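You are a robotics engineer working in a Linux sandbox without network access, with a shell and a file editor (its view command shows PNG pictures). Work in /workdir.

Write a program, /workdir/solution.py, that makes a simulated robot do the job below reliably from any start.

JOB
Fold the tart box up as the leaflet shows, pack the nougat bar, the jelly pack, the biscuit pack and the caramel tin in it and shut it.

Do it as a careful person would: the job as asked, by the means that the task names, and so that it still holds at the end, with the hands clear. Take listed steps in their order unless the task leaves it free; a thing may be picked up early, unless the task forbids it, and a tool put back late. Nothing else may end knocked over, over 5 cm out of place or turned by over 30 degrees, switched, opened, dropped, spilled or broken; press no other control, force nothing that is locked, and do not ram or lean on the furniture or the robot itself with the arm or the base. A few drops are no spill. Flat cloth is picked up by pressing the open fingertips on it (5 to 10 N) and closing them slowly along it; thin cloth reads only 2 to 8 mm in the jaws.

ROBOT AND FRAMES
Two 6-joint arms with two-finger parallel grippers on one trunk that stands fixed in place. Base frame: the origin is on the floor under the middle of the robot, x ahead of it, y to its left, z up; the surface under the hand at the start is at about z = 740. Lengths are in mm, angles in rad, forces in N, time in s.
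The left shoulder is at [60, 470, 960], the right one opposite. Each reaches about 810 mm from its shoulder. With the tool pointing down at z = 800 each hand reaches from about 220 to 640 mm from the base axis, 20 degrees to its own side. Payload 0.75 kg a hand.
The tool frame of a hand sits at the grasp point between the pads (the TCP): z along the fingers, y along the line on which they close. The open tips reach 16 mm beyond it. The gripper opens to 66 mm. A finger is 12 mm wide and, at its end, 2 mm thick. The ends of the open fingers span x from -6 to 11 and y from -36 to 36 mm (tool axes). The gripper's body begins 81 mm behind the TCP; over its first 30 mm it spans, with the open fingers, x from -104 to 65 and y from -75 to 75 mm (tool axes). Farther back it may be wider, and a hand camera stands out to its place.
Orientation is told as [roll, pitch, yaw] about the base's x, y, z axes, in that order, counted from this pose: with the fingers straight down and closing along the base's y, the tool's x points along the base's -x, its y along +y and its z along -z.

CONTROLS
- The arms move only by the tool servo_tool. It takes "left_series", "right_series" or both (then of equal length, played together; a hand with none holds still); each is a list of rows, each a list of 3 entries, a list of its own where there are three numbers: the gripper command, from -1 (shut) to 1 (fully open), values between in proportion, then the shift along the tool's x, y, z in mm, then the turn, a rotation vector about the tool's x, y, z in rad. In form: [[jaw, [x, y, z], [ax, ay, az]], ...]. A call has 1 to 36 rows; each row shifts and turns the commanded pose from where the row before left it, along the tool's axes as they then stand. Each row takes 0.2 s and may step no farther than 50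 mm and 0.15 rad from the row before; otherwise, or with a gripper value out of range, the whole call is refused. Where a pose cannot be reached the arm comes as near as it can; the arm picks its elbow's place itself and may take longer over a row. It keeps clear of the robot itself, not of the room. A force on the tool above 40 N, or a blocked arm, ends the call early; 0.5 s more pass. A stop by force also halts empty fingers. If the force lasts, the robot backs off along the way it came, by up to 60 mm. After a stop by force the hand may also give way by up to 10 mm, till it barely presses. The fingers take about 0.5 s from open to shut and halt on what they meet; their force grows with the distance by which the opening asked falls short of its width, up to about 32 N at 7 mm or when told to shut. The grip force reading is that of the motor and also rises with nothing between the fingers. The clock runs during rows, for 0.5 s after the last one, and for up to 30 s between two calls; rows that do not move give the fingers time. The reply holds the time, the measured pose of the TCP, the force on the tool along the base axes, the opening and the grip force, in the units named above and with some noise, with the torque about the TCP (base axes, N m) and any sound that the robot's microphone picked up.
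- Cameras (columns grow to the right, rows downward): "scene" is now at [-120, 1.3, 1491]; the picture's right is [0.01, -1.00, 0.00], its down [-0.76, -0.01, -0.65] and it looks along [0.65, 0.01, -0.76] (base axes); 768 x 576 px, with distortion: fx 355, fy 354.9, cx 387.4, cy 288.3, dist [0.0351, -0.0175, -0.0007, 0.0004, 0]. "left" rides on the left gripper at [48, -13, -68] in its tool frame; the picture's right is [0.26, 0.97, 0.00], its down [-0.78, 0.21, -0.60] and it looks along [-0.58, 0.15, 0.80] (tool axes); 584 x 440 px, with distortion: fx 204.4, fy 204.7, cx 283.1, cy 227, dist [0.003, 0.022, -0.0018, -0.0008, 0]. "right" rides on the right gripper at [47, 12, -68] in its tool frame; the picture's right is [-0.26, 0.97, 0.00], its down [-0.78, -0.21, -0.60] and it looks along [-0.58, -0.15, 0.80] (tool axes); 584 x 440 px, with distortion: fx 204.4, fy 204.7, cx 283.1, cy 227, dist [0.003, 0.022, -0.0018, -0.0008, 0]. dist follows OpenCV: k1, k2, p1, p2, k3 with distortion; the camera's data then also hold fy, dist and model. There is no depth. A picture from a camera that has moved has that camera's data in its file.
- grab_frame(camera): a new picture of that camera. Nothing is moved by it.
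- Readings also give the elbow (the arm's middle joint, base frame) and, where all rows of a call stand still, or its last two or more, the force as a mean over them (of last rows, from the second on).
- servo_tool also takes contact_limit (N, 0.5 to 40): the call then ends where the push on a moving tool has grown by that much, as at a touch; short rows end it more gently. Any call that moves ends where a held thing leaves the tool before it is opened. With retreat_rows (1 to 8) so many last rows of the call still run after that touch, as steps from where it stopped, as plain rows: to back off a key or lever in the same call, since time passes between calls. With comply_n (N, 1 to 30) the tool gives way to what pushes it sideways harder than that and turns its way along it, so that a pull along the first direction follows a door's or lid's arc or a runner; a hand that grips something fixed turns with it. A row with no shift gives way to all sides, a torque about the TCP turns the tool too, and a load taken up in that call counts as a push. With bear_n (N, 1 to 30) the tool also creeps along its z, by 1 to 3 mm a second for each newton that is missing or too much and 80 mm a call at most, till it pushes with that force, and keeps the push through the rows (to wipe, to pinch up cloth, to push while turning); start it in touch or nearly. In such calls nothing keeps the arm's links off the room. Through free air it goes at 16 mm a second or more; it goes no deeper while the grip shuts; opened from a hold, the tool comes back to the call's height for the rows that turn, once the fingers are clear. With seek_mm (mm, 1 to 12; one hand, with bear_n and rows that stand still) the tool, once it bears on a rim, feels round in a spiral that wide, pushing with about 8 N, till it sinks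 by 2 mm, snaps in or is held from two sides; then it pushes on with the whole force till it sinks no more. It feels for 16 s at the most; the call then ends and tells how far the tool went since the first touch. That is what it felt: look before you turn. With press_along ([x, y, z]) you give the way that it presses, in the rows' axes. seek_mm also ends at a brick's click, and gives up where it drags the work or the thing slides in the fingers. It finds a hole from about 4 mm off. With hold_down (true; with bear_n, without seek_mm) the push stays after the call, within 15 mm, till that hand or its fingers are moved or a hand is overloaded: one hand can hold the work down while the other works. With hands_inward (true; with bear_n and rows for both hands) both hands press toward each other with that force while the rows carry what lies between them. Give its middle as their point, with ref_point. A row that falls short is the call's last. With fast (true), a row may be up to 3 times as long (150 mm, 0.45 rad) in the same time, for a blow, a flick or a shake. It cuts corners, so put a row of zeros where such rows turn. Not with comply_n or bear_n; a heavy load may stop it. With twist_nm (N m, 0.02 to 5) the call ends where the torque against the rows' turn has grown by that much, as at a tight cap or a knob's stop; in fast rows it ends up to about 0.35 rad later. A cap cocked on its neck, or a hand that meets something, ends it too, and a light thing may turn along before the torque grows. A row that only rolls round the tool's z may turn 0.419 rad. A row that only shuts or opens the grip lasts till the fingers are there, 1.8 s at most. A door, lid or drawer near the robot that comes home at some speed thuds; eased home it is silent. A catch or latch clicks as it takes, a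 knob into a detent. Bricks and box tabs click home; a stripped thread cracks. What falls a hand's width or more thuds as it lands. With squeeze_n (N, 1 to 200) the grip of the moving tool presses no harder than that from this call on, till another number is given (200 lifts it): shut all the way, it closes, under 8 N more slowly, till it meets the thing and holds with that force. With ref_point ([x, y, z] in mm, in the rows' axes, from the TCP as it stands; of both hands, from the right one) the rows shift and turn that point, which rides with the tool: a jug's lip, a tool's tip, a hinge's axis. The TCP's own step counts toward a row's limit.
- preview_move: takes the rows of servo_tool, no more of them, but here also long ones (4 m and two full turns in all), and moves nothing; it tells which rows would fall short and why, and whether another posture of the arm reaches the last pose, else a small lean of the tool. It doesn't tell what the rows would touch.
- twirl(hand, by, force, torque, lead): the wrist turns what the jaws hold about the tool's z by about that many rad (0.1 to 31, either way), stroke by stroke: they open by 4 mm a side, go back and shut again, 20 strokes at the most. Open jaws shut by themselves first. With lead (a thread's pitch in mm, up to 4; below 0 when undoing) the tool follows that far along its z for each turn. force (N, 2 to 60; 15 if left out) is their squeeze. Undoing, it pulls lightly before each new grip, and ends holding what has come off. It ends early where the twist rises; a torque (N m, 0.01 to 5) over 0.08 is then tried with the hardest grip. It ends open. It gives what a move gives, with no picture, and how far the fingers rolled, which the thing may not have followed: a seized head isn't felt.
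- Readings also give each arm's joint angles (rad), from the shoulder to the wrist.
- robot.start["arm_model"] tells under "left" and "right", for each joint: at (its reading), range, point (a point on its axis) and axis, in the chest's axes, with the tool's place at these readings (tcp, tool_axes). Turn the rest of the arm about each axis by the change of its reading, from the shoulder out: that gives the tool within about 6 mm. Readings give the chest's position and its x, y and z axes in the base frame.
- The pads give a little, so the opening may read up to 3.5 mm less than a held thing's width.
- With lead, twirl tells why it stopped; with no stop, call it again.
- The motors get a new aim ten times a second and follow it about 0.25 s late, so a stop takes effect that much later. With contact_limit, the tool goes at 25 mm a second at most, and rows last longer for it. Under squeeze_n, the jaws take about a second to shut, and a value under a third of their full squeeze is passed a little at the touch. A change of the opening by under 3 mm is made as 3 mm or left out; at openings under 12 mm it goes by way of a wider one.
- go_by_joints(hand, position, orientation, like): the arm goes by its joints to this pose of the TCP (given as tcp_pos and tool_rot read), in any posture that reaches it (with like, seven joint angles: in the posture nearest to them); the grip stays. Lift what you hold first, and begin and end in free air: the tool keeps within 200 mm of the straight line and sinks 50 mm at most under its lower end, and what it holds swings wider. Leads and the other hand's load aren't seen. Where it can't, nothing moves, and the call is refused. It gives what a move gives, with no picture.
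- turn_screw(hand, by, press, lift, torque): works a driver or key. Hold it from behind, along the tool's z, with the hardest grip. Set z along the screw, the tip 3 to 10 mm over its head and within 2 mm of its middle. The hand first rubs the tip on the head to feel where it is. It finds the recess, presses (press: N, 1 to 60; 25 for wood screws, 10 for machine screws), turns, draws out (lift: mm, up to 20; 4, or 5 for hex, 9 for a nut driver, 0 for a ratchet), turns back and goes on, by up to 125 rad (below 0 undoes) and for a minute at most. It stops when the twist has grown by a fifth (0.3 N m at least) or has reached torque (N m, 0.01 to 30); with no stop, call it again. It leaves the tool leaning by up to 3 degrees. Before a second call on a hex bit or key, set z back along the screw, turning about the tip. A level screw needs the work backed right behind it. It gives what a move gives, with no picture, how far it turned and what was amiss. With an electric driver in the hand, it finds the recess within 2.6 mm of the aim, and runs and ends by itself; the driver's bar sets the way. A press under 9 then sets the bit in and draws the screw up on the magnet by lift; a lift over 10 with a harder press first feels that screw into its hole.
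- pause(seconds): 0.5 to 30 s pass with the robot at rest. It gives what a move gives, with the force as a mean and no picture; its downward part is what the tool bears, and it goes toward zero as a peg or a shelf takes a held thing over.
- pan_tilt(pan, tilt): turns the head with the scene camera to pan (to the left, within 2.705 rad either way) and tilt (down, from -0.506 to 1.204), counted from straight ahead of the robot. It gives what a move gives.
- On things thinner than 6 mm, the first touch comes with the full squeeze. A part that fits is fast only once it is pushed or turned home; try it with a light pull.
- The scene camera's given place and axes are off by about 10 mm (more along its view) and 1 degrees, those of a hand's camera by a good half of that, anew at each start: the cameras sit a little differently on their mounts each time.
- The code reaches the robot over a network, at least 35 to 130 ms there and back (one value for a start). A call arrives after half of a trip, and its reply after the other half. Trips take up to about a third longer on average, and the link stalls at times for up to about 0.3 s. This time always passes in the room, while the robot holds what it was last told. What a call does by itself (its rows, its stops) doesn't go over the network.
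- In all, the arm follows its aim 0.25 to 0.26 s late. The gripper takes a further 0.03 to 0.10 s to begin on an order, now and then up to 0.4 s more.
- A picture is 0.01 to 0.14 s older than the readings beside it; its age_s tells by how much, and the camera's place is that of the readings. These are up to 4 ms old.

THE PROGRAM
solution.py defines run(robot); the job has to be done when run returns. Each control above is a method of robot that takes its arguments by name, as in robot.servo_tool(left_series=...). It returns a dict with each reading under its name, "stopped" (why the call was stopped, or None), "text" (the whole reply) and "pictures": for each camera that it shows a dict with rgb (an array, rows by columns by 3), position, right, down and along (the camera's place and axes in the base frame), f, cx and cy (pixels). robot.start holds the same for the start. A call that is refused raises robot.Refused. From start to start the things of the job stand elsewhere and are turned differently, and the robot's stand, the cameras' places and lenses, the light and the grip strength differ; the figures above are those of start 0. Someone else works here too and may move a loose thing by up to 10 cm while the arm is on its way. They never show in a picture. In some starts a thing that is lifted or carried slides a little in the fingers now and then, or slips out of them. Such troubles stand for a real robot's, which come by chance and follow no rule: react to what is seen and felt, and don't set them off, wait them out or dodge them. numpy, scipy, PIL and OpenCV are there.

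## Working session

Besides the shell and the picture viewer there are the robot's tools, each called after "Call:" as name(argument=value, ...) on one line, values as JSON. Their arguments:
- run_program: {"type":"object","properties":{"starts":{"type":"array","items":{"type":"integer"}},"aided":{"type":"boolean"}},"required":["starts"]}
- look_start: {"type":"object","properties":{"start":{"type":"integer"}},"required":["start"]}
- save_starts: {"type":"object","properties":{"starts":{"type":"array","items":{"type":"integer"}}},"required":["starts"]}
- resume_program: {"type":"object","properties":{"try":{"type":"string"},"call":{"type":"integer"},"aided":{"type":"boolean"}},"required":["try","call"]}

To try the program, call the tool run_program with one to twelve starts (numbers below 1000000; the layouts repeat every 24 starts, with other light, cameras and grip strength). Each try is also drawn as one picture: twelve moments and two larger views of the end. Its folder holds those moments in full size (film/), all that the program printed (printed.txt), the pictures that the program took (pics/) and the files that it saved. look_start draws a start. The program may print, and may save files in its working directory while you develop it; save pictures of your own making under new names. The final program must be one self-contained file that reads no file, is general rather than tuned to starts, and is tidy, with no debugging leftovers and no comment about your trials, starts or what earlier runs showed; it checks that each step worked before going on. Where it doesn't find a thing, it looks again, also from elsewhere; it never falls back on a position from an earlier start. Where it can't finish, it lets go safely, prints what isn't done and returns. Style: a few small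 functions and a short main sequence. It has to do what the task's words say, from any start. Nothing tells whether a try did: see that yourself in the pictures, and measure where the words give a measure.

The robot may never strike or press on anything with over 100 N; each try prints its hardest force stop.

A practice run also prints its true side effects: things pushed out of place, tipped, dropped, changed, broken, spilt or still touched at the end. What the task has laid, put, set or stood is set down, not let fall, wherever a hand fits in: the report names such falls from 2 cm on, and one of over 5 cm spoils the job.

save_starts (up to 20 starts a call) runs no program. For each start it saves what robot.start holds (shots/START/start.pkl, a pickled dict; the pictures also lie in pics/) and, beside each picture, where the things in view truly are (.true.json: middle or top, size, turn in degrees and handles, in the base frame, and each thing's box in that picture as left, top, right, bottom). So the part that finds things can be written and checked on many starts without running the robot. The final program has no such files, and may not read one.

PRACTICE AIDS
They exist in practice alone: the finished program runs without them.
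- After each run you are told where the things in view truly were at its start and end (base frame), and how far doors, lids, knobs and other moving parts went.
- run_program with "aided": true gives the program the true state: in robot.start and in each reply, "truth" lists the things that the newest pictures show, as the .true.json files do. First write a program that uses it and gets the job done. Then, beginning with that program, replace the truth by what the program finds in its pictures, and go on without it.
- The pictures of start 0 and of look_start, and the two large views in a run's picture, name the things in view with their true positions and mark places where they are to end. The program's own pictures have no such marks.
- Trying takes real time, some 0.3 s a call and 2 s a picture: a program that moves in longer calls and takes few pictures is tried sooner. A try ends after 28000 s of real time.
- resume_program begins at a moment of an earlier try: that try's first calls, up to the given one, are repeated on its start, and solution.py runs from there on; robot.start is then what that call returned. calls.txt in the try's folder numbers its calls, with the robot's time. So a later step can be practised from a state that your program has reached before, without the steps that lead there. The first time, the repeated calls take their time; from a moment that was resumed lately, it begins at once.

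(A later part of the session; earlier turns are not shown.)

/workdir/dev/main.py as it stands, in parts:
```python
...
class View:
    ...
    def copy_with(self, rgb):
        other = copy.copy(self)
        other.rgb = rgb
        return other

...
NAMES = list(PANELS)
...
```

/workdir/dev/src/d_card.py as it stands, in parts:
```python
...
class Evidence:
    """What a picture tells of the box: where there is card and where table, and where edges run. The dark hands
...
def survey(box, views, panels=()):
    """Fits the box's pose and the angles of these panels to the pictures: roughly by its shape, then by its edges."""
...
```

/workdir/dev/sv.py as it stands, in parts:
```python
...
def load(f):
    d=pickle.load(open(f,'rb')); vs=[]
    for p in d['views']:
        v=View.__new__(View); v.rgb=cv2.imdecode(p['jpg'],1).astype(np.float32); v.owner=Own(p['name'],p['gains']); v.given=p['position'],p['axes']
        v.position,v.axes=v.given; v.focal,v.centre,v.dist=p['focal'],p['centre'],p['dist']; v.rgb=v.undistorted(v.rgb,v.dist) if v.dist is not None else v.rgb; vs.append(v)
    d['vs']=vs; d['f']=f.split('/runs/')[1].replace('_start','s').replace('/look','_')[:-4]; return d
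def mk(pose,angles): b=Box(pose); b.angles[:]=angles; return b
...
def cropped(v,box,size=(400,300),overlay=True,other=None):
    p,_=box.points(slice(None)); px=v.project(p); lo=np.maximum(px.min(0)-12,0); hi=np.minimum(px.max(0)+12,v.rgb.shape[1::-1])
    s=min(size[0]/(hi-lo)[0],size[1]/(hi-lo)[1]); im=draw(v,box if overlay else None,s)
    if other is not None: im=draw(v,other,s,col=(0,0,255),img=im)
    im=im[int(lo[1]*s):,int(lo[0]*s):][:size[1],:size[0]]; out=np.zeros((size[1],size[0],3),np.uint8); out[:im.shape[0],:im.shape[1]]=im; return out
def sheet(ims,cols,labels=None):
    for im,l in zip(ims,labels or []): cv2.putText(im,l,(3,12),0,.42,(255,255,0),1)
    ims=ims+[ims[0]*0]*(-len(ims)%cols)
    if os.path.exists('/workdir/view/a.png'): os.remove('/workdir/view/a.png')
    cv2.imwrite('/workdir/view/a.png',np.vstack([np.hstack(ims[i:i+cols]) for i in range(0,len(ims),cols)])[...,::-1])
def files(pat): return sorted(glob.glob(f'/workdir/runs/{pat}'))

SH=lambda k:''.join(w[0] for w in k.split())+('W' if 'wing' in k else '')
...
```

```bash
cd /workdir/dev; cat src/h_pack.py src/z_main.py; cat hook.py; cat lg.sh; cat mk.sh; cat ed.py
```

```text
# ---------------------------------------------------------------- making room, and packing

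def work_place(box):
    """Where both arms reach every crease: square to the robot, a little towards the front wall's side."""
    lid_side = np.sign(box.way(0, 1)[1])
    return Box((418, -85 * lid_side, box.pose[2] + (90 * lid_side - box.pose[2] + 180) % 360 - 180))


def drag_blank(box, front, back, place):
    """Slides the blank to its place under both hands, which go a little farther as it lags behind them."""
    spots = {front: -110, back: 130}

    def ways(arm, poses, z):
        return [(p, arm.pointer(p, 15, vec(0, arm.side, 0))) for p in (Box(pose).at(0, spots[arm], z) for pose in poses)]

    for arm in spots:
        arm.travel(*ways(arm, [box.pose], 0)[0], 40, 70)
    rig, poses = front.rig, box.pose + np.outer(np.linspace(0, 1.27, 8)[1:], place.pose - box.pose)
    rig.play({arm: arm.line(ways(arm, [box.pose], 15) + ways(arm, [box.pose], 5) + [(None, None, None, -UP * 8)], 12) for arm in spots})
    rig.play({arm: arm.line([way for pose in poses for way in ways(arm, [pose], 5)], 40) for arm in spots})
    rig.play({arm: arm.line([(None, None, None, NO_LOAD)] + ways(arm, poses[-1:], 90)) for arm in spots})


def track_blank(rig, box):
    """Finds the flat blank anew with the hands out of the way."""
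    rig.park()
    view = rig.view(rig.head)
    found = find_blank(view)
    if not found:
        raise Failed('the blank is out of sight')
    box.pose[:] = found.pose
    for reach in (5, 3, 2):
        adjust([box.outline_term(view, reach)], [(box.pose, box.pose.copy(), vec(10, 10, 3))], .7)


def in_the_way(p, boxes):
    """Whether a thing at p would hinder the work on a box that lies at any of these places."""
    return any(abs(x) < 200 and -290 < y < 425 for x, y, _ in (box.local(p) for box in boxes))


def handy(arm, p, margin=0):
    return 300 - margin < p[0] < 525 + margin and 260 - margin < np.linalg.norm((p - arm.shoulder) * LEVEL) < 570 + margin


def nearer_arm(rig, p):
    return min(rig.arms, key=lambda arm: np.linalg.norm(p - arm.shoulder))


def free_spot(view, arm, thing, others, boxes):
    """The nearest clear piece of table that is handy and out of the way, by a path that passes the other things."""
    def cost(spot):
        path = np.linspace(thing.at(0), spot, 20)
        near = [np.linalg.norm(path - other.at(0), axis=1) for other in others]
        bare = is_table(view.colours(view.project(spot + vec(*[(45 * cos(a), 45 * sin(a), 0) for a in range(0, 360, 30)]))))
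        return (np.linalg.norm(spot - thing.at(0)) + 100 * (1 - bare.mean()) * (np.linalg.norm(spot - thing.at(0)) > 90)
                + sum(10 * max(0, 80 - gaps.min()) + 10 * max(0, 110 - gaps[-1]) for gaps in near)
                + 100 * sum(abs(x) < 165 and -230 < y < 385 for x, y, _ in boxes[0].local(path)) + 1000 * in_the_way(spot, boxes))
    return min((vec(x, arm.side * y, TABLE) for x in range(370, 491, 30) for y in range(380, 521, 35)), key=cost)


def slide(arm, thing, spot):
    """Slides a thing over the table under two fingertips."""
    def way(p, z):
        lean = np.clip((np.linalg.norm((p - arm.shoulder) * LEVEL) - 400) / 8, 0, 35)
        return p + UP * (z + 5 * sin(lean)), arm.pointer(p, lean)

    start = thing.at(0)
    arm.travel(*way(start, 18), 16, 70)
    arm.go(way(start, 28), way(start, 21), way(start, 18), (None, None, None, -UP * 4), step=20)
    arm.go(*[way(p, 18) for p in np.linspace(start, spot, 6)[1:]], step=20)
    arm.go((None, None, None, NO_LOAD), way(spot, 90))


def locate(rig, thing):
    """Looks for a thing from the head, and else from each hand over its side of the table. Returns the picture."""
    view = rig.view(rig.head)
    if thing.find(view):
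        return view
    for x, y in ((400, 60), (400, 300), (500, 450)):
        for arm in rig.arms:
            p = vec(x, arm.side * y, TABLE + 190)
            arm.travel(p, arm.pointer(p), 66)
            view = rig.view(arm)
            arm.park()
            if thing.find(view, p[:2], (170, 170)):
                return view
    raise Failed(f'the {thing.name} was not found')


def make_room(rig, things, boxes):
    """Brings every thing within easy reach and out of the blank's way."""
    def misplaced():
        return [thing for thing in things
                if in_the_way(thing.at(0), boxes) or not handy(nearer_arm(rig, thing.at(0)), thing.at(0))]

    def step():
        thing = misplaced()[0]
        arm = nearer_arm(rig, thing.at(0))
        slide(arm, thing, free_spot(rig.view(rig.head), arm, thing, [t for t in things if t is not thing], boxes))

    def review():
        rig.park()
        for thing in things:
            locate(rig, thing)

    review()
    persist(rig, 'make room', lambda: not misplaced(), step, review, 12)


def above(arm, thing, height, lean):
    """The waypoint over a thing from which the jaws close across its width; near the shoulder it cannot lean."""
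    p, radial = thing.at(height), (thing.at(0) - arm.shoulder) * LEVEL
    along = unit(radial) if thing.length == thing.width else vec(cos(thing.pose[2]), sin(thing.pose[2]), 0)
    return p, arm.pointer(p, np.clip((np.linalg.norm(radial) - 320) / 7, 0, lean), -along * np.sign(along @ radial))


def pick(arm, thing, lean):
    """Takes a thing gently by its sides, after a close look that shows it still where it was."""
    for _ in range(4):
        expected = thing.at(0)
        arm.travel(*above(arm, thing, 95, lean), 66)
        if not thing.find(arm.rig.view(arm), expected[:2], (110, 110)):
            raise Failed(f'the {thing.name} is gone')
        if np.linalg.norm(thing.at(0) - expected) < 20:
            break
    arm.go(*[above(arm, thing, height, lean) for height in (50, 25, 6)], step=15)
    arm.go((None, None, min(66, thing.width + 14)), ())
    for _ in range(6):
        before = arm.width
        arm.go((None, None, 0), (), (), (), squeeze_n=4)
        if arm.width > before - .5:
            break
    check_grip(arm, thing)


def check_grip(arm, thing):
    if not -7 < arm.width - thing.width < 5:
        raise Failed(f'the {thing.name} is not in the fingers')


def carry_in(box, arm, thing):
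    """Picks a thing up, carries it over the walls, sets it down in its slot and lets go."""
    p = box.at(thing.slot[0], 2 + thing.slot[1] * np.sign(box.way(0, 1)[1]), THICKNESS + 5)
    away = box.way(0, 1) * np.sign(box.way(0, 1)[1]) * arm.side
    lean = next(a for a in range(40) if a == 39 or np.linalg.norm((p - arm.shoulder) * LEVEL + away * WRIST * sin(a)) < 575)
    pick(arm, thing, lean)
    arm.carrying = True
    arm.travel(p, attitude(-away * sin(lean) - UP * cos(lean), np.cross(UP, away), -away), 0, 72)
    check_grip(arm, thing)
    arm.go((p + UP * 20,), (p,), step=12)
    check_grip(arm, thing)
    arm.carrying = False
    arm.go((None, None, arm.width + 9), (), (), (p + UP * 90,), step=15, squeeze_n=200)
    arm.go((None, None, 66))
    thing.packed = thing.find(arm.rig.view(arm), p[:2], (15, 15)) and np.linalg.norm((thing.at(0) - p) * LEVEL) < 20


def pack(rig, box, thing, things):
    """Only a thing that was set down in its slot counts as packed, not one that fell there."""
    def step():
        if abs(box.local(thing.at(0))[:2]).max() > 85 and not handy(nearer_arm(rig, thing.at(0)), thing.at(0), 25):
            make_room(rig, [other for other in things if not other.packed], [box])
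        carry_in(box, nearer_arm(rig, thing.at(0)), thing)

    def review():
        rig.park()
        survey(box, [rig.view(rig.head)])
        if not thing.packed:
            locate(rig, thing)

    locate(rig, thing)
    persist(rig, f'pack the {thing.name}', lambda: thing.packed, step, review, 6)


# ---------------------------------------------------------------- the job

class Job:
    """The steps in the leaflet's order. 'front' is the arm on the front wall's side, 'back' the one on the lid's."""

    def __init__(self, robot):
        self.rig, self.things = Rig(robot), things_to_pack()
        self.box = self.front = self.back = None

    def find_the_blank(self):
        rig = self.rig
        rig.park()
        for pan, tilt in ((0, .95), (.2, .85), (-.2, 1.05)):
            rig.call('pan_tilt', pan=pan, tilt=tilt)
            view = rig.view(rig.head)
            balance([view])
            self.box = find_blank(view)
            if self.box:
                self.front, self.back = sorted(rig.arms, key=lambda arm: arm.side * self.box.way(0, 1)[1])
                return calibrate(rig, self.box, GLANCES[:8], 110, (80, 50, 30, 15, 6, 3))
        raise Failed('the blank was not found')

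    def lay_out_the_work(self):
        rig, box, place = self.rig, self.box, work_place(self.box)
        make_room(rig, self.things, [Box(pose) for pose in np.linspace(box.pose, place.pose, 4)])
        persist(rig, 'lay the blank square', lambda: (abs(box.pose - work_place(box).pose) < (6, 10, 3)).all(),
                lambda: drag_blank(box, self.front, self.back, work_place(box)), lambda: track_blank(rig, box), 6)
        calibrate(rig, box, GLANCES, 50, (15, 6, 3, 3))

    def fold_the_sides_up(self):
        box, arm = self.box, self.front
        hold(box, self.back, (0, 175, 5), 35, 25)
        look(box, arm)
        for side in ('near side', 'far side'):
            lever_up(box, arm, side, 55)
        hold(box, self.back, (0, 26, 5), 40, 21)
        look(box, arm, 'near side', 'far side')
        for side in ('near side', 'far side'):
            set_crease(box, arm, side, 86, 150)

    def fold_the_ears_in(self):
        box = self.box

        def fold(arm, end, y, least, farthest):
            for where, x in (('far', 1), ('near', -1)):
                ear = f'{where} {end} ear'
                persist(self.rig, f'fold the {ear} in', lambda: box[ear] > least,
                        lambda: swing_ear(box, arm, x, y, box[ear] - 20, farthest + 8 * (box[ear] > 60)),
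                        lambda: look(box, arm, ear, where + ' side'))

        for x in (-1, 1):                        # leaning outward, the sides lift their ears over the card's edge
            nudge_side(box, self.front, x, 66, 92)
        look(box, self.front, 'near side', 'far side')
        fold(self.front, 'front', -1, 80, 145)
        hold(box, self.front, (0, -20, 5), 38, 22)
        look(box, self.back)
        fold(self.back, 'back', 1, 86, 153)

    def roll_the_front_wall(self):
        rig, box, arm = self.rig, self.box, self.front
        hold(box, self.back, (0, 35, 5), 38, 22)
        look(box, arm, 'near side', 'far side')
        persist(rig, 'lift the inner wall', lambda: box['inner wall'] > 7,
                lambda: stroke(arm, Section(box, arm, (0, -142.5), (0, -1)), 57.2, 0), lambda: look(box, arm, 'inner wall'), 4)
        for x in (1, -1):
            nudge_side(box, arm, x, 118, 91)
        look(box, arm, 'near side', 'far side')

        def rolled():
            return box['front wall'] > 80 and box['wall top'] + box['inner wall'] > 150

        def step():
            if not rolled():
                return roll_front(box, arm)
            forces.append(24 + 2 * len(forces))
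            press_tabs(box, arm, forces[-1])

        forces = []
        persist(rig, 'roll the front wall over and click its tabs home', lambda: rolled() and forces and rig.clicks >= 2,
                step, lambda: look(box, arm, 'front wall', 'inner wall', 'wall top'), 6)

    def fold_the_wings_and_the_flap_up(self):
        box, arm = self.box, self.back
        hold(box, self.front, (0, 65, 5), 35, 22)
        look(box, arm)
        for wing in ('near wing', 'far wing'):
            lever_up(box, arm, wing, 55)
            set_crease(box, arm, wing, 86, 154)
        lever_up(box, arm, 'flap', 62)

    def pack_the_things(self):
        self.rig.park()
        for thing in self.things:
            pack(self.rig, self.box, thing, self.things)

    def shut_the_lid(self):
        rig, box, front, back = self.rig, self.box, self.front, self.back

        def attempt():
            hold(box, front, (0, -88.5, 56), 33, 23)
            look(box, back, 'flap')
            persist(rig, 'lift the lid', lambda: 51 * sin(box['back wall']) + 173 * sin(box['back wall'] + box['lid']) > 20,
                    lambda: lift_lid(box, back), lambda: look(box, back, 'flap', 'back wall', 'lid'))
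            lower_lid(box, back)
            look(box, back, 'back wall', 'lid')
            persist(rig, 'tuck the flap in', shut, lambda: tuck_flap(box, front), lambda: look(box, front, 'lid', 'back wall'))

        def shut():
            return box['back wall'] > 80 and box['back wall'] + box['lid'] > 176

        def review():
            if back.pinning:
                leave_lid(box, back)
            rig.park()
            rig.wait(10)
            look(box, front, 'lid', 'back wall')
            rig.park()

        look(box, front)
        persist(rig, 'shut the lid', shut, attempt, review, 2)


STEPS = (Job.find_the_blank, Job.lay_out_the_work, Job.fold_the_sides_up, Job.fold_the_ears_in, Job.roll_the_front_wall,
         Job.fold_the_wings_and_the_flap_up, Job.pack_the_things, Job.shut_the_lid)
"""Development only: truth, logging and resume points around main.py."""
import sys,pickle,glob,os,time,traceback; sys.path.insert(0,'/workdir/dev')
import main
from main import *
np.set_printoptions(precision=1,suppress=True,linewidth=220)
MID={'':(0,0),'back wall':(0,117.3),'front wall':(0,-117.3),'inner wall':(0,-174.6),'lid':(0,229.2),'lid flap':(0,336.7),'wall top':(0,-146.2),'left back ear':(-112,116.7),'right back ear':(112,116.7),'left front ear':(-112.1,-117.5),'right front ear':(112.1,-117.5),'left lid wing':(-101.9,232.7),'right lid wing':(101.9,232.7),'left side':(-112.2,0),'right side':(112.2,0)}
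class G: T={}; fresh={}; n=0; t=0; out=None; views=[]
def log(*a):
    if G.out is None: G.out=open('log.txt','w',buffering=1)
    print(f'[{G.n} {G.t:.0f}s]',*a,file=G.out)
def true_pose(T=None,fresh=None):
    T=T or G.T; fresh=fresh or G.fresh; b=T['tart box']; a=[];w=[]
    for k,m in MID.items():
        t=fresh.get(('tart box '+k).strip())
        if t and (not k or t['centre'][2]<743 and all(abs(T.get('tart box '+j,{}).get('now',0))<3 for j in MID if j and (j==k or (j[-4:]=='side' and k.endswith('ear') and j[0]==k[0])))): a.append(m); w.append(t['centre'][:2])
    a=np.array(a,float);w=np.array(w)
    if len(a)<3: return vec(*b['centre'][:2],b['yaw']+90)
    a0=a-a.mean(0); b0=w-w.mean(0); yaw=np.degrees(np.arctan2((a0[:,0]*b0[:,1]-a0[:,1]*b0[:,0]).sum(),(a0*b0).sum()))
    return vec(*(w.mean(0)-np.array([[cos(yaw),-sin(yaw)],[sin(yaw),cos(yaw)]])@a.mean(0)),yaw+90)
def tname(box,name):
    near,far=('left','right') if box.way(0,1)[1]>0 else ('right','left')
    return 'tart box '+name.replace('near',near).replace('far',far).replace('wing','lid wing').replace('flap','lid flap')
def true_angles(box,T=None): return np.array([(T or G.T).get(tname(box,n),{}).get('now',0.) for n in NAMES])
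def off(box): d=box.pose-true_pose(); d[2]=(d[2]+180)%360-180; return d
def state(box):
    b=G.T.get('tart box'); sh=lambda k:''.join(w[0] for w in k.split()).replace('fw','fw' if 'wall' in k else 'fW') if ' ' in k else k
    if not b: return ''
    return f"box {b['centre'][0]:.0f},{b['centre'][1]:.0f},{b['centre'][2]:.0f} {b['yaw']:.0f} t{b['tilt']} "+' '.join(f"{sh(n)}{'=' if tname(box,n) in G.fresh else '~'}{a:.0f}" for n,a in zip(NAMES,true_angles(box)) if abs(a)>.9)
_call=Rig.call
def call(s,control,**a):
    G.n+=1; r=_call(s,control,**a); G.t=r.get('time_s',G.t); G.reply=r
    if 'truth' in r: G.fresh={t['name']:t for t in r['truth']}; G.T.update(G.fresh)
    ex=[l[:170] for l in r.get('text','').split('\n') if not l.startswith(('time_s','left_','right_','chest','head pan','stops so far')) and 'joints allow' not in l and l and 'left_tcp_pos' in r and 'picture' not in l]
    if ex: log('  !!',ex)
    return r
Rig.call=call
def save(tag,rig,*things):
    robot,rig.robot=rig.robot,None
    pickle.dump((rig,things,G.T,G.n),open(tag+'.pkl','wb')); rig.robot=robot; log('SAVED',tag)
def load(robot,tag,*runs):
    """Finds the saved state that belongs to this resumed start."""
    for run in runs:
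        for f in glob.glob(f'/workdir/runs/{run}*/{tag}.pkl'):
            rig,things,T,n=pickle.load(open(f,'rb'))
            if all(np.linalg.norm(a.reading[0]-robot.start[a.name+'_tcp_pos'])<1.5 for a in rig.arms):
                rig.robot=robot; G.T,G.n=T,n; G.fresh=dict(T); return (rig,*things)
    rig.robot=robot; G.T,G.n=T,n; G.fresh=dict(T); log('state differs')
    for a in rig.arms: a.read(robot.start); a.restart(True)
    return (rig,*things)
def pack_view(v):
    return dict(jpg=cv2.imencode('.png',np.clip(v.rgb+.5,0,255).astype(np.uint8))[1],name=v.owner.name,position=v.position,axes=v.axes,focal=v.focal,centre=v.centre,dist=None,gains=v.owner.gains.copy())
def to_mine(p):
    """A true pose in the program's own frame."""
    t0,m0=G.T['_gauge']; d=m0[2]-t0[2]; return vec(*(m0[:2]+np.array([[cos(d),-sin(d)],[sin(d),cos(d)]])@(p[:2]-t0[:2])),p[2]+d)
def wrap(name,before=None,after=None):
    f=getattr(main,name)
    def g(*a,**k):
        if before: before(*a,**k)
        r=f(*a,**k)
        if after: after(r,*a,**k)
        return r
    setattr(main,name,g)
def _cal(m,rig,box,views,scene,reaches):
    if 'tart box' in G.T:
        t=true_pose(); t[2]=box.pose[2]-off(box)[2]; G.T['_gauge']=t,box.pose.copy()
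    log('fit',len(m),'%.2f'%np.median(abs(m)),[len(v) for v in views.values()],'off',off(box) if 'tart box' in G.T else '',*[np.r_[np.degrees(a.errors[:6]),a.errors[6:9]] for a in rig.arms])
wrap('fit_errors',after=_cal)
wrap('track_blank',after=lambda r,rig,box:log('blank',box.pose))
wrap('slide',before=lambda arm,t,spot:log('slide',t.name,t.pose,spot[:2]))
wrap('check_grip',before=lambda arm,t:log('grip',t.name,arm.width,arm.grip))
_find=Thing.find
def find(s,view,*a):
    ok=_find(s,view,*a); t=G.T.get(s.name)
    if view.owner.name!='scene' or not ok: log('find',s.name,view.owner.name,'%.2f'%s.score,s.pose if ok else None,'true',(to_mine(vec(*t['centre'][:2],t['yaw'])),t['centre'][2],t.get('tilt')) if t else '')
    return ok
Thing.find=find
_view=Rig.view
def view(s,o):
    v=_view(s,o); v.fresh=dict(G.fresh); return v
Rig.view=view
def find_rig(views): return G.job.rig
def truth_survey(box,views,panels=()):
    rig=G.job.rig; fresh={}
    for v in views: fresh.update(v.fresh)
    G.fresh=fresh; before=box.pose.copy(),box.angles.copy()
    p=to_mine(true_pose()); p[2]=box.pose[2]+(p[2]-box.pose[2]+180)%360-180
    if G.T['tart box']['tilt']<4: box.pose[:]=p
    box.angles[:]=true_angles(box)
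    record(box,views,panels,before,p,box.angles.copy()); log(state(box))
def record(box,views,panels,before,pose,angles):
    rig=G.job.rig; robot,rig.robot=rig.robot,None; st=pickle.dumps((rig,G.job,G.T)); rig.robot=robot
    pickle.dump(dict(state=st,views=[pack_view(v) for v in views],panels=panels,before=before,pose=pose,angles=angles,tilt=G.T.get('tart box',{}).get('tilt'),fresh=[tname(box,n) in G.fresh for n in NAMES]),open(f'look{G.n:03d}.pkl','wb'))
_stroke=main.stroke
def stroke(arm,S,length,angle,more=0):
    G.trace=[]
    try: _stroke(arm,S,length,angle,more)
    finally: log(f'stroke {angle:.0f} p{S.pitch}',' '.join(G.trace[2:-1])); G.trace=None
main.stroke=stroke; G.trace=None
_go=Arm.go
def go(s,*a,**k):
    _go(s,*a,**k)
    if G.trace is not None: G.trace.append(f'w{s.width:.0f}/g{s.grip:.0f}')
Arm.go=go
def _print(*a): log('PRINT',*a)
main.print=_print
def steps(job,first=0,last=99):
    G.job=job
    try:
        for k,step in list(enumerate(main.STEPS))[first:last+1]:
            log('==',step.__name__); step(job); save(f'after{k}',job.rig,job)
    except Exception as e:
        log('FAILED',repr(e),[f'{f.name}:{f.lineno}' for f in traceback.extract_tb(e.__traceback__)][1:]); print('FAILED',k,repr(e))
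def _gs(s): return {k:v for k,v in s.__dict__.items() if k!='tint'}
def _ss(s,d): s.__dict__.update(d); s.tint={t.name:t.tint for t in things_to_pack()}[s.name]
Thing.__getstate__=_gs; Thing.__setstate__=_ss
def traced(fn,box,names,pics=('scene',),split=True):
    """Runs fn with each waypoint as a call of its own, and logs the angles and the tracking error."""
    def go(s,*ways,**k):
        for part in ([(w,) for w in ways] if split else [ways]):
            _go(s,*part,**k); fresh={}; F=(vec(*G.reply[s.name+'_wrist_force'])@box.axes).round()
            for o in pics: s.rig.call('grab_frame',camera=s.name if o=='own' else o); fresh.update(G.fresh)
            a=true_angles(box); G.steps=getattr(G,'steps',0)+1
            if G.steps>getattr(G,'limit',999): raise Failed('limit')
            log(box.local(s.goal[0]).round(),'e',(box.local(s.pose[0])-box.local(s.goal[0])).round(),'w%.0f g%.0f'%(s.width,s.grip),'F',F,
                ' '.join(f"{a[NAMES.index(n)]:.0f}"+'~'*(tname(box,n) not in fresh) for n in names),'b',box.local(vec(*G.T['tart box']['centre']))[:2].round())
    old=Arm.go; Arm.go=go
    try: fn()
    finally: Arm.go=old
def load_look(robot,run,n):
    """Resumes at a look: the state saved with it."""
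    d=pickle.load(open(glob.glob(f'/workdir/runs/{run}*/look{n:03d}.pkl')[0],'rb'))
    rig,job,T=pickle.loads(d['state']); rig.robot=robot; G.T,G.n,G.job=T,n,job; G.fresh=dict(T)
    assert all(np.linalg.norm(a.reading[0]-robot.start[a.name+'_tcp_pos'])<12 for a in rig.arms),'wrong moment'
    return rig,job
wrap('hold',after=lambda r,box,arm,*a:log('pin',arm.load[2],np.round(arm.force),np.round(arm.pose[0]-arm.goal[0])))
_fc=Arm.find_command
def fc(s):
    _fc(s); s.after=3
Arm.find_command=fc
_tr=Arm.travel
def trv(s,*a):
    _tr(s,*a)
    if getattr(s,'after',0): s.after-=1; log('  e',s.name,np.round(s.pose[0]-s.goal[0]))
Arm.travel=trv
def trace(name,names,**k):
    f=getattr(main,name); setattr(main,name,lambda box,arm: traced(lambda:f(box,arm),box,names,**{'split':False,**k}))

def stroke_traced(box,arm,panel,fn=None,pics=True):
    S,L=crease_of(box,arm,panel); old=Arm.go
    def go(s,*ways,**k):
        _go(s,*ways,**k); p,R=s.pose; y=R[:,1]*np.sign(R[:,1]@S.out); f=lambda q:'%.1f,%.1f'%((q-S.origin)@S.out,q[2]-TABLE)
        F=vec(*s.force); t=''
        if pics: s.rig.call('grab_frame',camera=s.name); t='%.1f'%true_angles(box)[NAMES.index(panel)]
        log('in',f(p-y*s.width/2),'out',f(p+y*s.width/2),'along %.1f'%((p-S.origin)@S.housing),'tilt %.1f'%np.degrees(np.arcsin(y[2])),'g%.0f'%s.grip,'F',np.round([F@S.out,F@S.housing,F[2]]),t)
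    Arm.go=go
    try: (fn or _stroke)(arm,S,L,box[panel])
    finally: Arm.go=old

_po=main.press_over
def po(box,arm,panel,angle):
    g=Arm.go; tr=[]
    def go(s,*a,**k):
        g(s,*a,**k); tr.append('%.0f/%s'%(np.linalg.norm(s.load[:3]),','.join('%.0f'%v for v in box.local(s.pose[0])[::2])))
    Arm.go=go
    try: _po(box,arm,panel,angle)
    finally: Arm.go=g; log('press',panel,angle,len(tr),' '.join(tr[-4:-2]))
main.press_over=po
Arm.carrying=False
#!/bin/sh
# lg.sh RUN [from-pattern]: short log
for d in /workdir/runs/$1*; do echo "# $d" | sed 's/.*runs.//'; awk -v p="${2:-.}" '$0~p{f=1} f' $d/log.txt | grep -v "SAVED\|held thing left" | sed 's/ [0-9]*s\]/]/; s/  */ /g; s/np.float64//g; s/array//g; s/ (the readings.*//; s/,74[12] / /; s/ t0 / /' | python3 -c "
import sys,re
last={}
for l in sys.stdin:
    l=l.rstrip()
    if '] box ' in l:
        w=l.split(); keep=[]
        for t in w:
            m=re.match(r'([A-Za-z]+)[=~](-?\d+)',t)
            if not m: keep.append(t)
            elif abs(last.get(m[1],0)-int(m[2]))>1: keep.append(t); last[m[1]]=int(m[2])
        l=' '.join(keep)
    print(l[:${3:-150}])
"; done
#!/bin/sh
cat /workdir/dev/src/[a-z]_*.py > /workdir/dev/main.py
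def sub(f,a,b):
    f='/workdir/dev/src/'+f.replace('.py','')+'.py'; s=open(f).read(); assert s.count(a)==1,(f,a,s.count(a)); open(f,'w').write(s.replace(a,b))
def cut(f,a,b,new):
    f='/workdir/dev/src/'+f.replace('.py','')+'.py'; s=open(f).read(); i=s.index(a); j=s.index(b,i+1) if b else len(s); open(f,'w').write(s[:i]+new+s[j:])
```

```bash
cd /workdir; ls runs | grep -E "^105" ; sh dev/lg.sh 105_start3 "fold_the_sides" 130 | grep -v "stroke\|find\|grip\| e " | head -90
```

```text
105_start2
105_start3
105_start5
105_start7
105_start3
[146] == fold_the_sides_up
[148] pin -25.0 [ 3. -4. 24.] [ 0. -4. 0.]
[151] box 423,-88 1
[164] box 424,-87 1 ns~19
[174] box 424,-87 1 ns~27
[184] box 425,-87 1 ns~51
[195] box 425,-87 1 ns~76
[208] box 424,-87 1 fs~18
[218] box 422,-86 1 fs~32
[229] box 425,-86 1 fs~70
[233] pin -21.0 [ 6. -7. 22.] [-0. -3. 0.]
[236] box 424,-84 1
[249] press near side 150 11 13/-58,25 14/-57,25
[252] box 424,-84 2 ns=88 nfe=-14 nbe=-14
[261] press far side 150 7 11/59,27 14/57,25
[264] box 424,-84 1 fs=95 ffe=-42 fbe=-42
[264] == fold_the_ears_in
[273] box 426,-82 3 ns=75 fs=83 ffe=-40
[281] box 426,-82 3 ffe=93
[289] box 426,-82 3 ns=80 nfe=87
[293] pin -22.0 [ 4. 3. 26.] [5. 1. 0.]
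[296] box 427,-79 3
[304] box 427,-80 3 fs=80 fbe=94
[312] box 426,-80 3 ns=77 nbe=91
[312] == roll_the_front_wall
[316] pin -22.0 [ 2. -5. 22.] [-0. -1. 0.]
[319] box 423,-83 3
[332] box 423,-82 3 iw=8
[341] box 423,-82 3 ns=88 fs=88
[355] box 423,-82 3 fw=90 wt=74 iw=105 nfe=90 ffe=90
[357] !! ['heard: click, click']
[361] box 423,-82 3 wt=89 iw=90
[361] == fold_the_wings_and_the_flap_up
[365] pin -22.0 [ 2. 4. 24.] [ 2. 1. -1.]
[368] box 424,-81 3
[381] box 424,-81 3 nw~22
[391] box 424,-81 3 nw=46
[402] box 424,-81 3 nw=73
[409] press near wing 154 5 4/-61,19 5/-62,17
[412] box 424,-82 3 nw=91
[425] box 424,-82 4 fW~25
[435] box 424,-82 4 fW=54
[446] box 424,-82 3 fW=78
[452] press far wing 154 4 0/66,29 4/57,17
[455] box 424,-82 4 fW=96
[468] box 424,-82 4 flap=23
[478] box 424,-82 4 flap=55
[489] box 424,-82 4 flap=78
[489] == pack_the_things
[507] box 417,-84 4
[522] box 417,-84 4
[537] box 412,-85 3
[552] box 415,-86 4
[552] == shut_the_lid
[555] box 415,-86 4
[557] pin -23.0 [ 7. 5. 27.] [ 1. 0. -0.]
[560] box 414,-86 4
[573] box 414,-87 3
[586] box 414,-86 3 flap=76
[599] box 414,-86 3 lid=-2 flap=66
[599] PRINT Trying again to shut the lid: could not lift the lid
[606] box 414,-85 3 bw=10
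[609] pin -23.0 [ 9. 6. 29.] [1. 1. 0.]
[612] box 414,-85 3
[625] box 415,-88 2 bw=90 lid=60 flap=78
[645] box 415,-86 2 bw=88 lid=92 flap=88 ns=90 fs=90 fbe=90
[652] box 415,-86 2
```

```bash
cd /workdir/dev; cat sv.py; cat t7.py
```

```text
"""Offline bench for survey."""
import sys,glob,pickle,os; sys.path.insert(0,'/workdir/dev')
import hook
from hook import *
class Own:
    def __init__(s,name,gains): s.name,s.gains,s.errors=name,gains,np.zeros(6)
    def camera(s,v): return v.given
def load(f):
    d=pickle.load(open(f,'rb')); vs=[]
    for p in d['views']:
        v=View.__new__(View); v.rgb=cv2.imdecode(p['jpg'],1).astype(np.float32); v.owner=Own(p['name'],p['gains']); v.given=p['position'],p['axes']
        v.position,v.axes=v.given; v.focal,v.centre,v.dist=p['focal'],p['centre'],p['dist']; v.rgb=v.undistorted(v.rgb,v.dist) if v.dist is not None else v.rgb; vs.append(v)
    d['vs']=vs; d['f']=f.split('/runs/')[1].replace('_start','s').replace('/look','_')[:-4]; return d
def mk(pose,angles): b=Box(pose); b.angles[:]=angles; return b
def draw(v,box,scale=1,crop=None,col=(255,0,0),img=None):
    im=np.clip(v.rgb*v.owner.gains,0,255).astype(np.uint8) if img is None else img
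    if scale!=1 and img is None: im=cv2.resize(im,None,fx=scale,fy=scale,interpolation=cv2.INTER_CUBIC)
    if box is not None:
        p,_=box.points(slice(None)); vis=box.depths(v.position,p-v.position).min(0)>.985
        for x,y in (v.project(p[vis])+.5)*scale-.5:
            if 0<=x<im.shape[1]-1 and 0<=y<im.shape[0]-1: im[int(y+.5),int(x+.5)]=col
    return im
def cropped(v,box,size=(400,300),overlay=True,other=None):
    p,_=box.points(slice(None)); px=v.project(p); lo=np.maximum(px.min(0)-12,0); hi=np.minimum(px.max(0)+12,v.rgb.shape[1::-1])
    s=min(size[0]/(hi-lo)[0],size[1]/(hi-lo)[1]); im=draw(v,box if overlay else None,s)
    if other is not None: im=draw(v,other,s,col=(0,0,255),img=im)
    im=im[int(lo[1]*s):,int(lo[0]*s):][:size[1],:size[0]]; out=np.zeros((size[1],size[0],3),np.uint8); out[:im.shape[0],:im.shape[1]]=im; return out
def sheet(ims,cols,labels=None):
    for im,l in zip(ims,labels or []): cv2.putText(im,l,(3,12),0,.42,(255,255,0),1)
    ims=ims+[ims[0]*0]*(-len(ims)%cols)
    if os.path.exists('/workdir/view/a.png'): os.remove('/workdir/view/a.png')
    cv2.imwrite('/workdir/view/a.png',np.vstack([np.hstack(ims[i:i+cols]) for i in range(0,len(ims),cols)])[...,::-1])
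def files(pat): return sorted(glob.glob(f'/workdir/runs/{pat}'))

SH=lambda k:''.join(w[0] for w in k.split())+('W' if 'wing' in k else '')
def one(f,remap=None):
    d=load(f); b=mk(*d['before']); P_=list(d['panels'])
    if 'wall top' in P_: P_=['front wall','inner wall']
    if len(P_)==3: P_=['back wall','lid']
    for n in NAMES:
        if n not in P_ and 'ear' in n: b[n]=d['angles'][NAMES.index(n)]
    if G.__dict__.get('kick'):
        r=np.random.default_rng(int(f[-7:-4])); a=r.uniform(0,360); b.pose+=vec(cos(a)*G.kick,sin(a)*G.kick,r.uniform(-1,1)*G.kick/6)
    if P_==['back wall','lid'] and d['angles'][NAMES.index('lid')]>40: d['vs']=d['vs'][:1]
    t=time.process_time(); main.survey(b,d['vs'],P_); t=time.process_time()-t
    e=b.pose-d['pose']; A=[(SH(n),d['angles'][NAMES.index(n)],b[n],d['fresh'][NAMES.index(n)]) for n in P_]
    return d['f'],e,A,t,b,d['tilt']
def bench(fs,tol=3,ptol=1.8):
    from multiprocessing import Pool
    with Pool(2) as p: R=p.map(one,fs)
    for f,e,A,t,b,tilt in R:
        if abs(e[:2]).max()>ptol or abs(e[2])>.8 or any(abs(a-g)>tol for _,a,g,_ in A): print(f,e,' '.join(f"{n}{'=' if fr else '~'}{a:.0f}>{g:.0f}" for n,a,g,fr in A),'tilt' if tilt else '')
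    E=np.array([r[1] for r in R]); print(len(R),'pose rms',np.sqrt((E**2).mean(0)).round(2),'angle med %.1f'%np.median([0]+[abs(a-g) for r in R for _,a,g,_ in r[2]]),'t %.1f'%np.mean([r[3] for r in R]))
    return R
from sv import *
cv2.setNumThreads(1)
D={f:pickle.load(open(f,'rb')) for f in files('105_start*/look*.pkl')}
fs=[f for f,d in D.items() if not(len(d['panels'])==1 and d['panels'][0] in ('far side','far wing') and 10<d['angles'][NAMES.index(d['panels'][0])]<60)]
f0=[f for f,d in D.items() if not d['panels']]; del D
bench(fs,4,2.3); G.kick=100; bench(f0,20,3); G.kick=20; bench(fs[::3],8,3)
```

```bash
cd /workdir/dev; sh mk.sh; cat > t8.py <<'E'
from sv import *
cv2.setNumThreads(1)
for f in files('105_start*/look*.pkl'):
    d=pickle.load(open(f,'rb')); A=dict(zip(NAMES,d['angles'])); P_=tuple(d['panels'])
    if P_==('near side','far side') and A['near front ear']<-3 and A['far front ear']<-3: ears=['far front ear','near front ear']
    elif not P_ and A['near back ear']<0 and A['near front ear']>60: ears=['far back ear','near back ear']
    else: continue
    d=load(f); b=mk(*d['before'])
    for n in NAMES:
        if 'ear' in n and b[n]<0: b[n]=-25
    main.survey(b,d['vs'],['near side','far side']+ears)
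    print(d['f'],b.pose-d['pose'],' '.join(f"{SH(n)} {A[n]:.0f}>{b[n]:.0f}" for n in ['near side','far side']+ears))
E
python3 t8.py
```

```text
105s2_262 [ 1.4 -0.8  0. ] ns 77>76 fs 82>84 ffe -33>-30 nfe -20>-22
105s2_285 [ 1.  -1.   0.2] ns 80>80 fs 82>83 fbe -36>-35 nbe -20>-22
105s3_273 [0.9 0.6 0.1] ns 75>74 fs 83>82 ffe -40>-40 nfe -14>-12
105s3_296 [0.3 0.5 0.2] ns 80>80 fs 83>83 fbe -42>-42 nbe -14>-14
105s5_219 [ 0.2 -0.7 -0. ] ns 78>79 fs 83>83 ffe -40>-40 nfe -22>-23
105s5_242 [-0.2 -0.6  0. ] ns 80>82 fs 83>85 fbe -42>-42 nbe -22>-23
105s7_258 [ 2.2  0.4 -0.1] ns 74>71 fs 82>82 ffe -36>-35 nfe -18>-18
105s7_281 [ 0.5 -0.8 -0.2] ns 79>78 fs 82>84 fbe -38>-38 nbe -18>-18
```

```bash
cd /workdir/dev; cat > t9.py <<'E'
from sv import *
cv2.setNumThreads(1)
ims=[]
for f in files('105_start*/look*.pkl'):
    d=pickle.load(open(f,'rb')); A=dict(zip(NAMES,d['angles'])); P_=tuple(d['panels'])
    if not(A['lid']>80): continue
    d=load(f); T=mk(d['pose'],d['angles'])
    for vs in (d['vs'],d['vs'][:1]):
      for P2 in (['lid','back wall'],['lid']):
        b=mk(*d['before']); b['flap']=88; b['back wall']=89; b['lid']=90
        main.survey(b,vs,P2)
        print(d['f'],len(vs),b.pose-d['pose'],' '.join(f"{SH(n)} {A[n]:.0f}>{b[n]:.0f}" for n in P2),'h %.0f'%(51*sin(b['back wall'])+173*sin(b['back wall']+b['lid'])))
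    for v in d['vs']:
        e=Evidence(v); ims+=[cropped(v,T),cropped(v.copy_with(np.dstack([e.card*120+128]*3)),T)]
sheet(ims[:8:1]+ims[8:12],4)
E
python3 t9.py
```

```text
105s2_640 2 [-1.5 -0.   0.7] l 92>92 bw 88>85 h 59
105s2_640 2 [-1.5 -1.3  0.8] l 92>88 h 63
105s2_640 1 [-3.7  3.   0.1] l 92>92 bw 88>84 h 63
105s2_640 1 [-1.9 -0.   1. ] l 92>90 h 56
105s2_647 2 [-2.8  2.4 -0.1] l 92>92 bw 88>83 h 63
105s2_647 2 [-2.9  2.2 -0.1] l 92>90 h 57
105s2_647 1 [-2.9  3.   0. ] l 92>92 bw 88>85 h 58
105s2_647 1 [-2.9  3.   0. ] l 92>86 h 65
105s3_645 2 [-0.5 -1.8  0.3] l 92>96 bw 88>83 h 54
105s3_645 2 [-2.7  1.6  0.8] l 92>88 h 61
105s3_645 1 [-1.1 -2.   0.3] l 92>94 bw 88>84 h 58
105s3_645 1 [-2.4  1.   1.1] l 92>88 h 60
105s3_652 2 [ 1.3 -4.3 -1.5] l 92>96 bw 88>84 h 53
105s3_652 2 [-2.4  1.5  0.1] l 92>88 h 60
105s3_652 1 [-0.9 -3.  -1. ] l 92>94 bw 88>84 h 58
105s3_652 1 [-2.9  0.  -0. ] l 92>88 h 60
```

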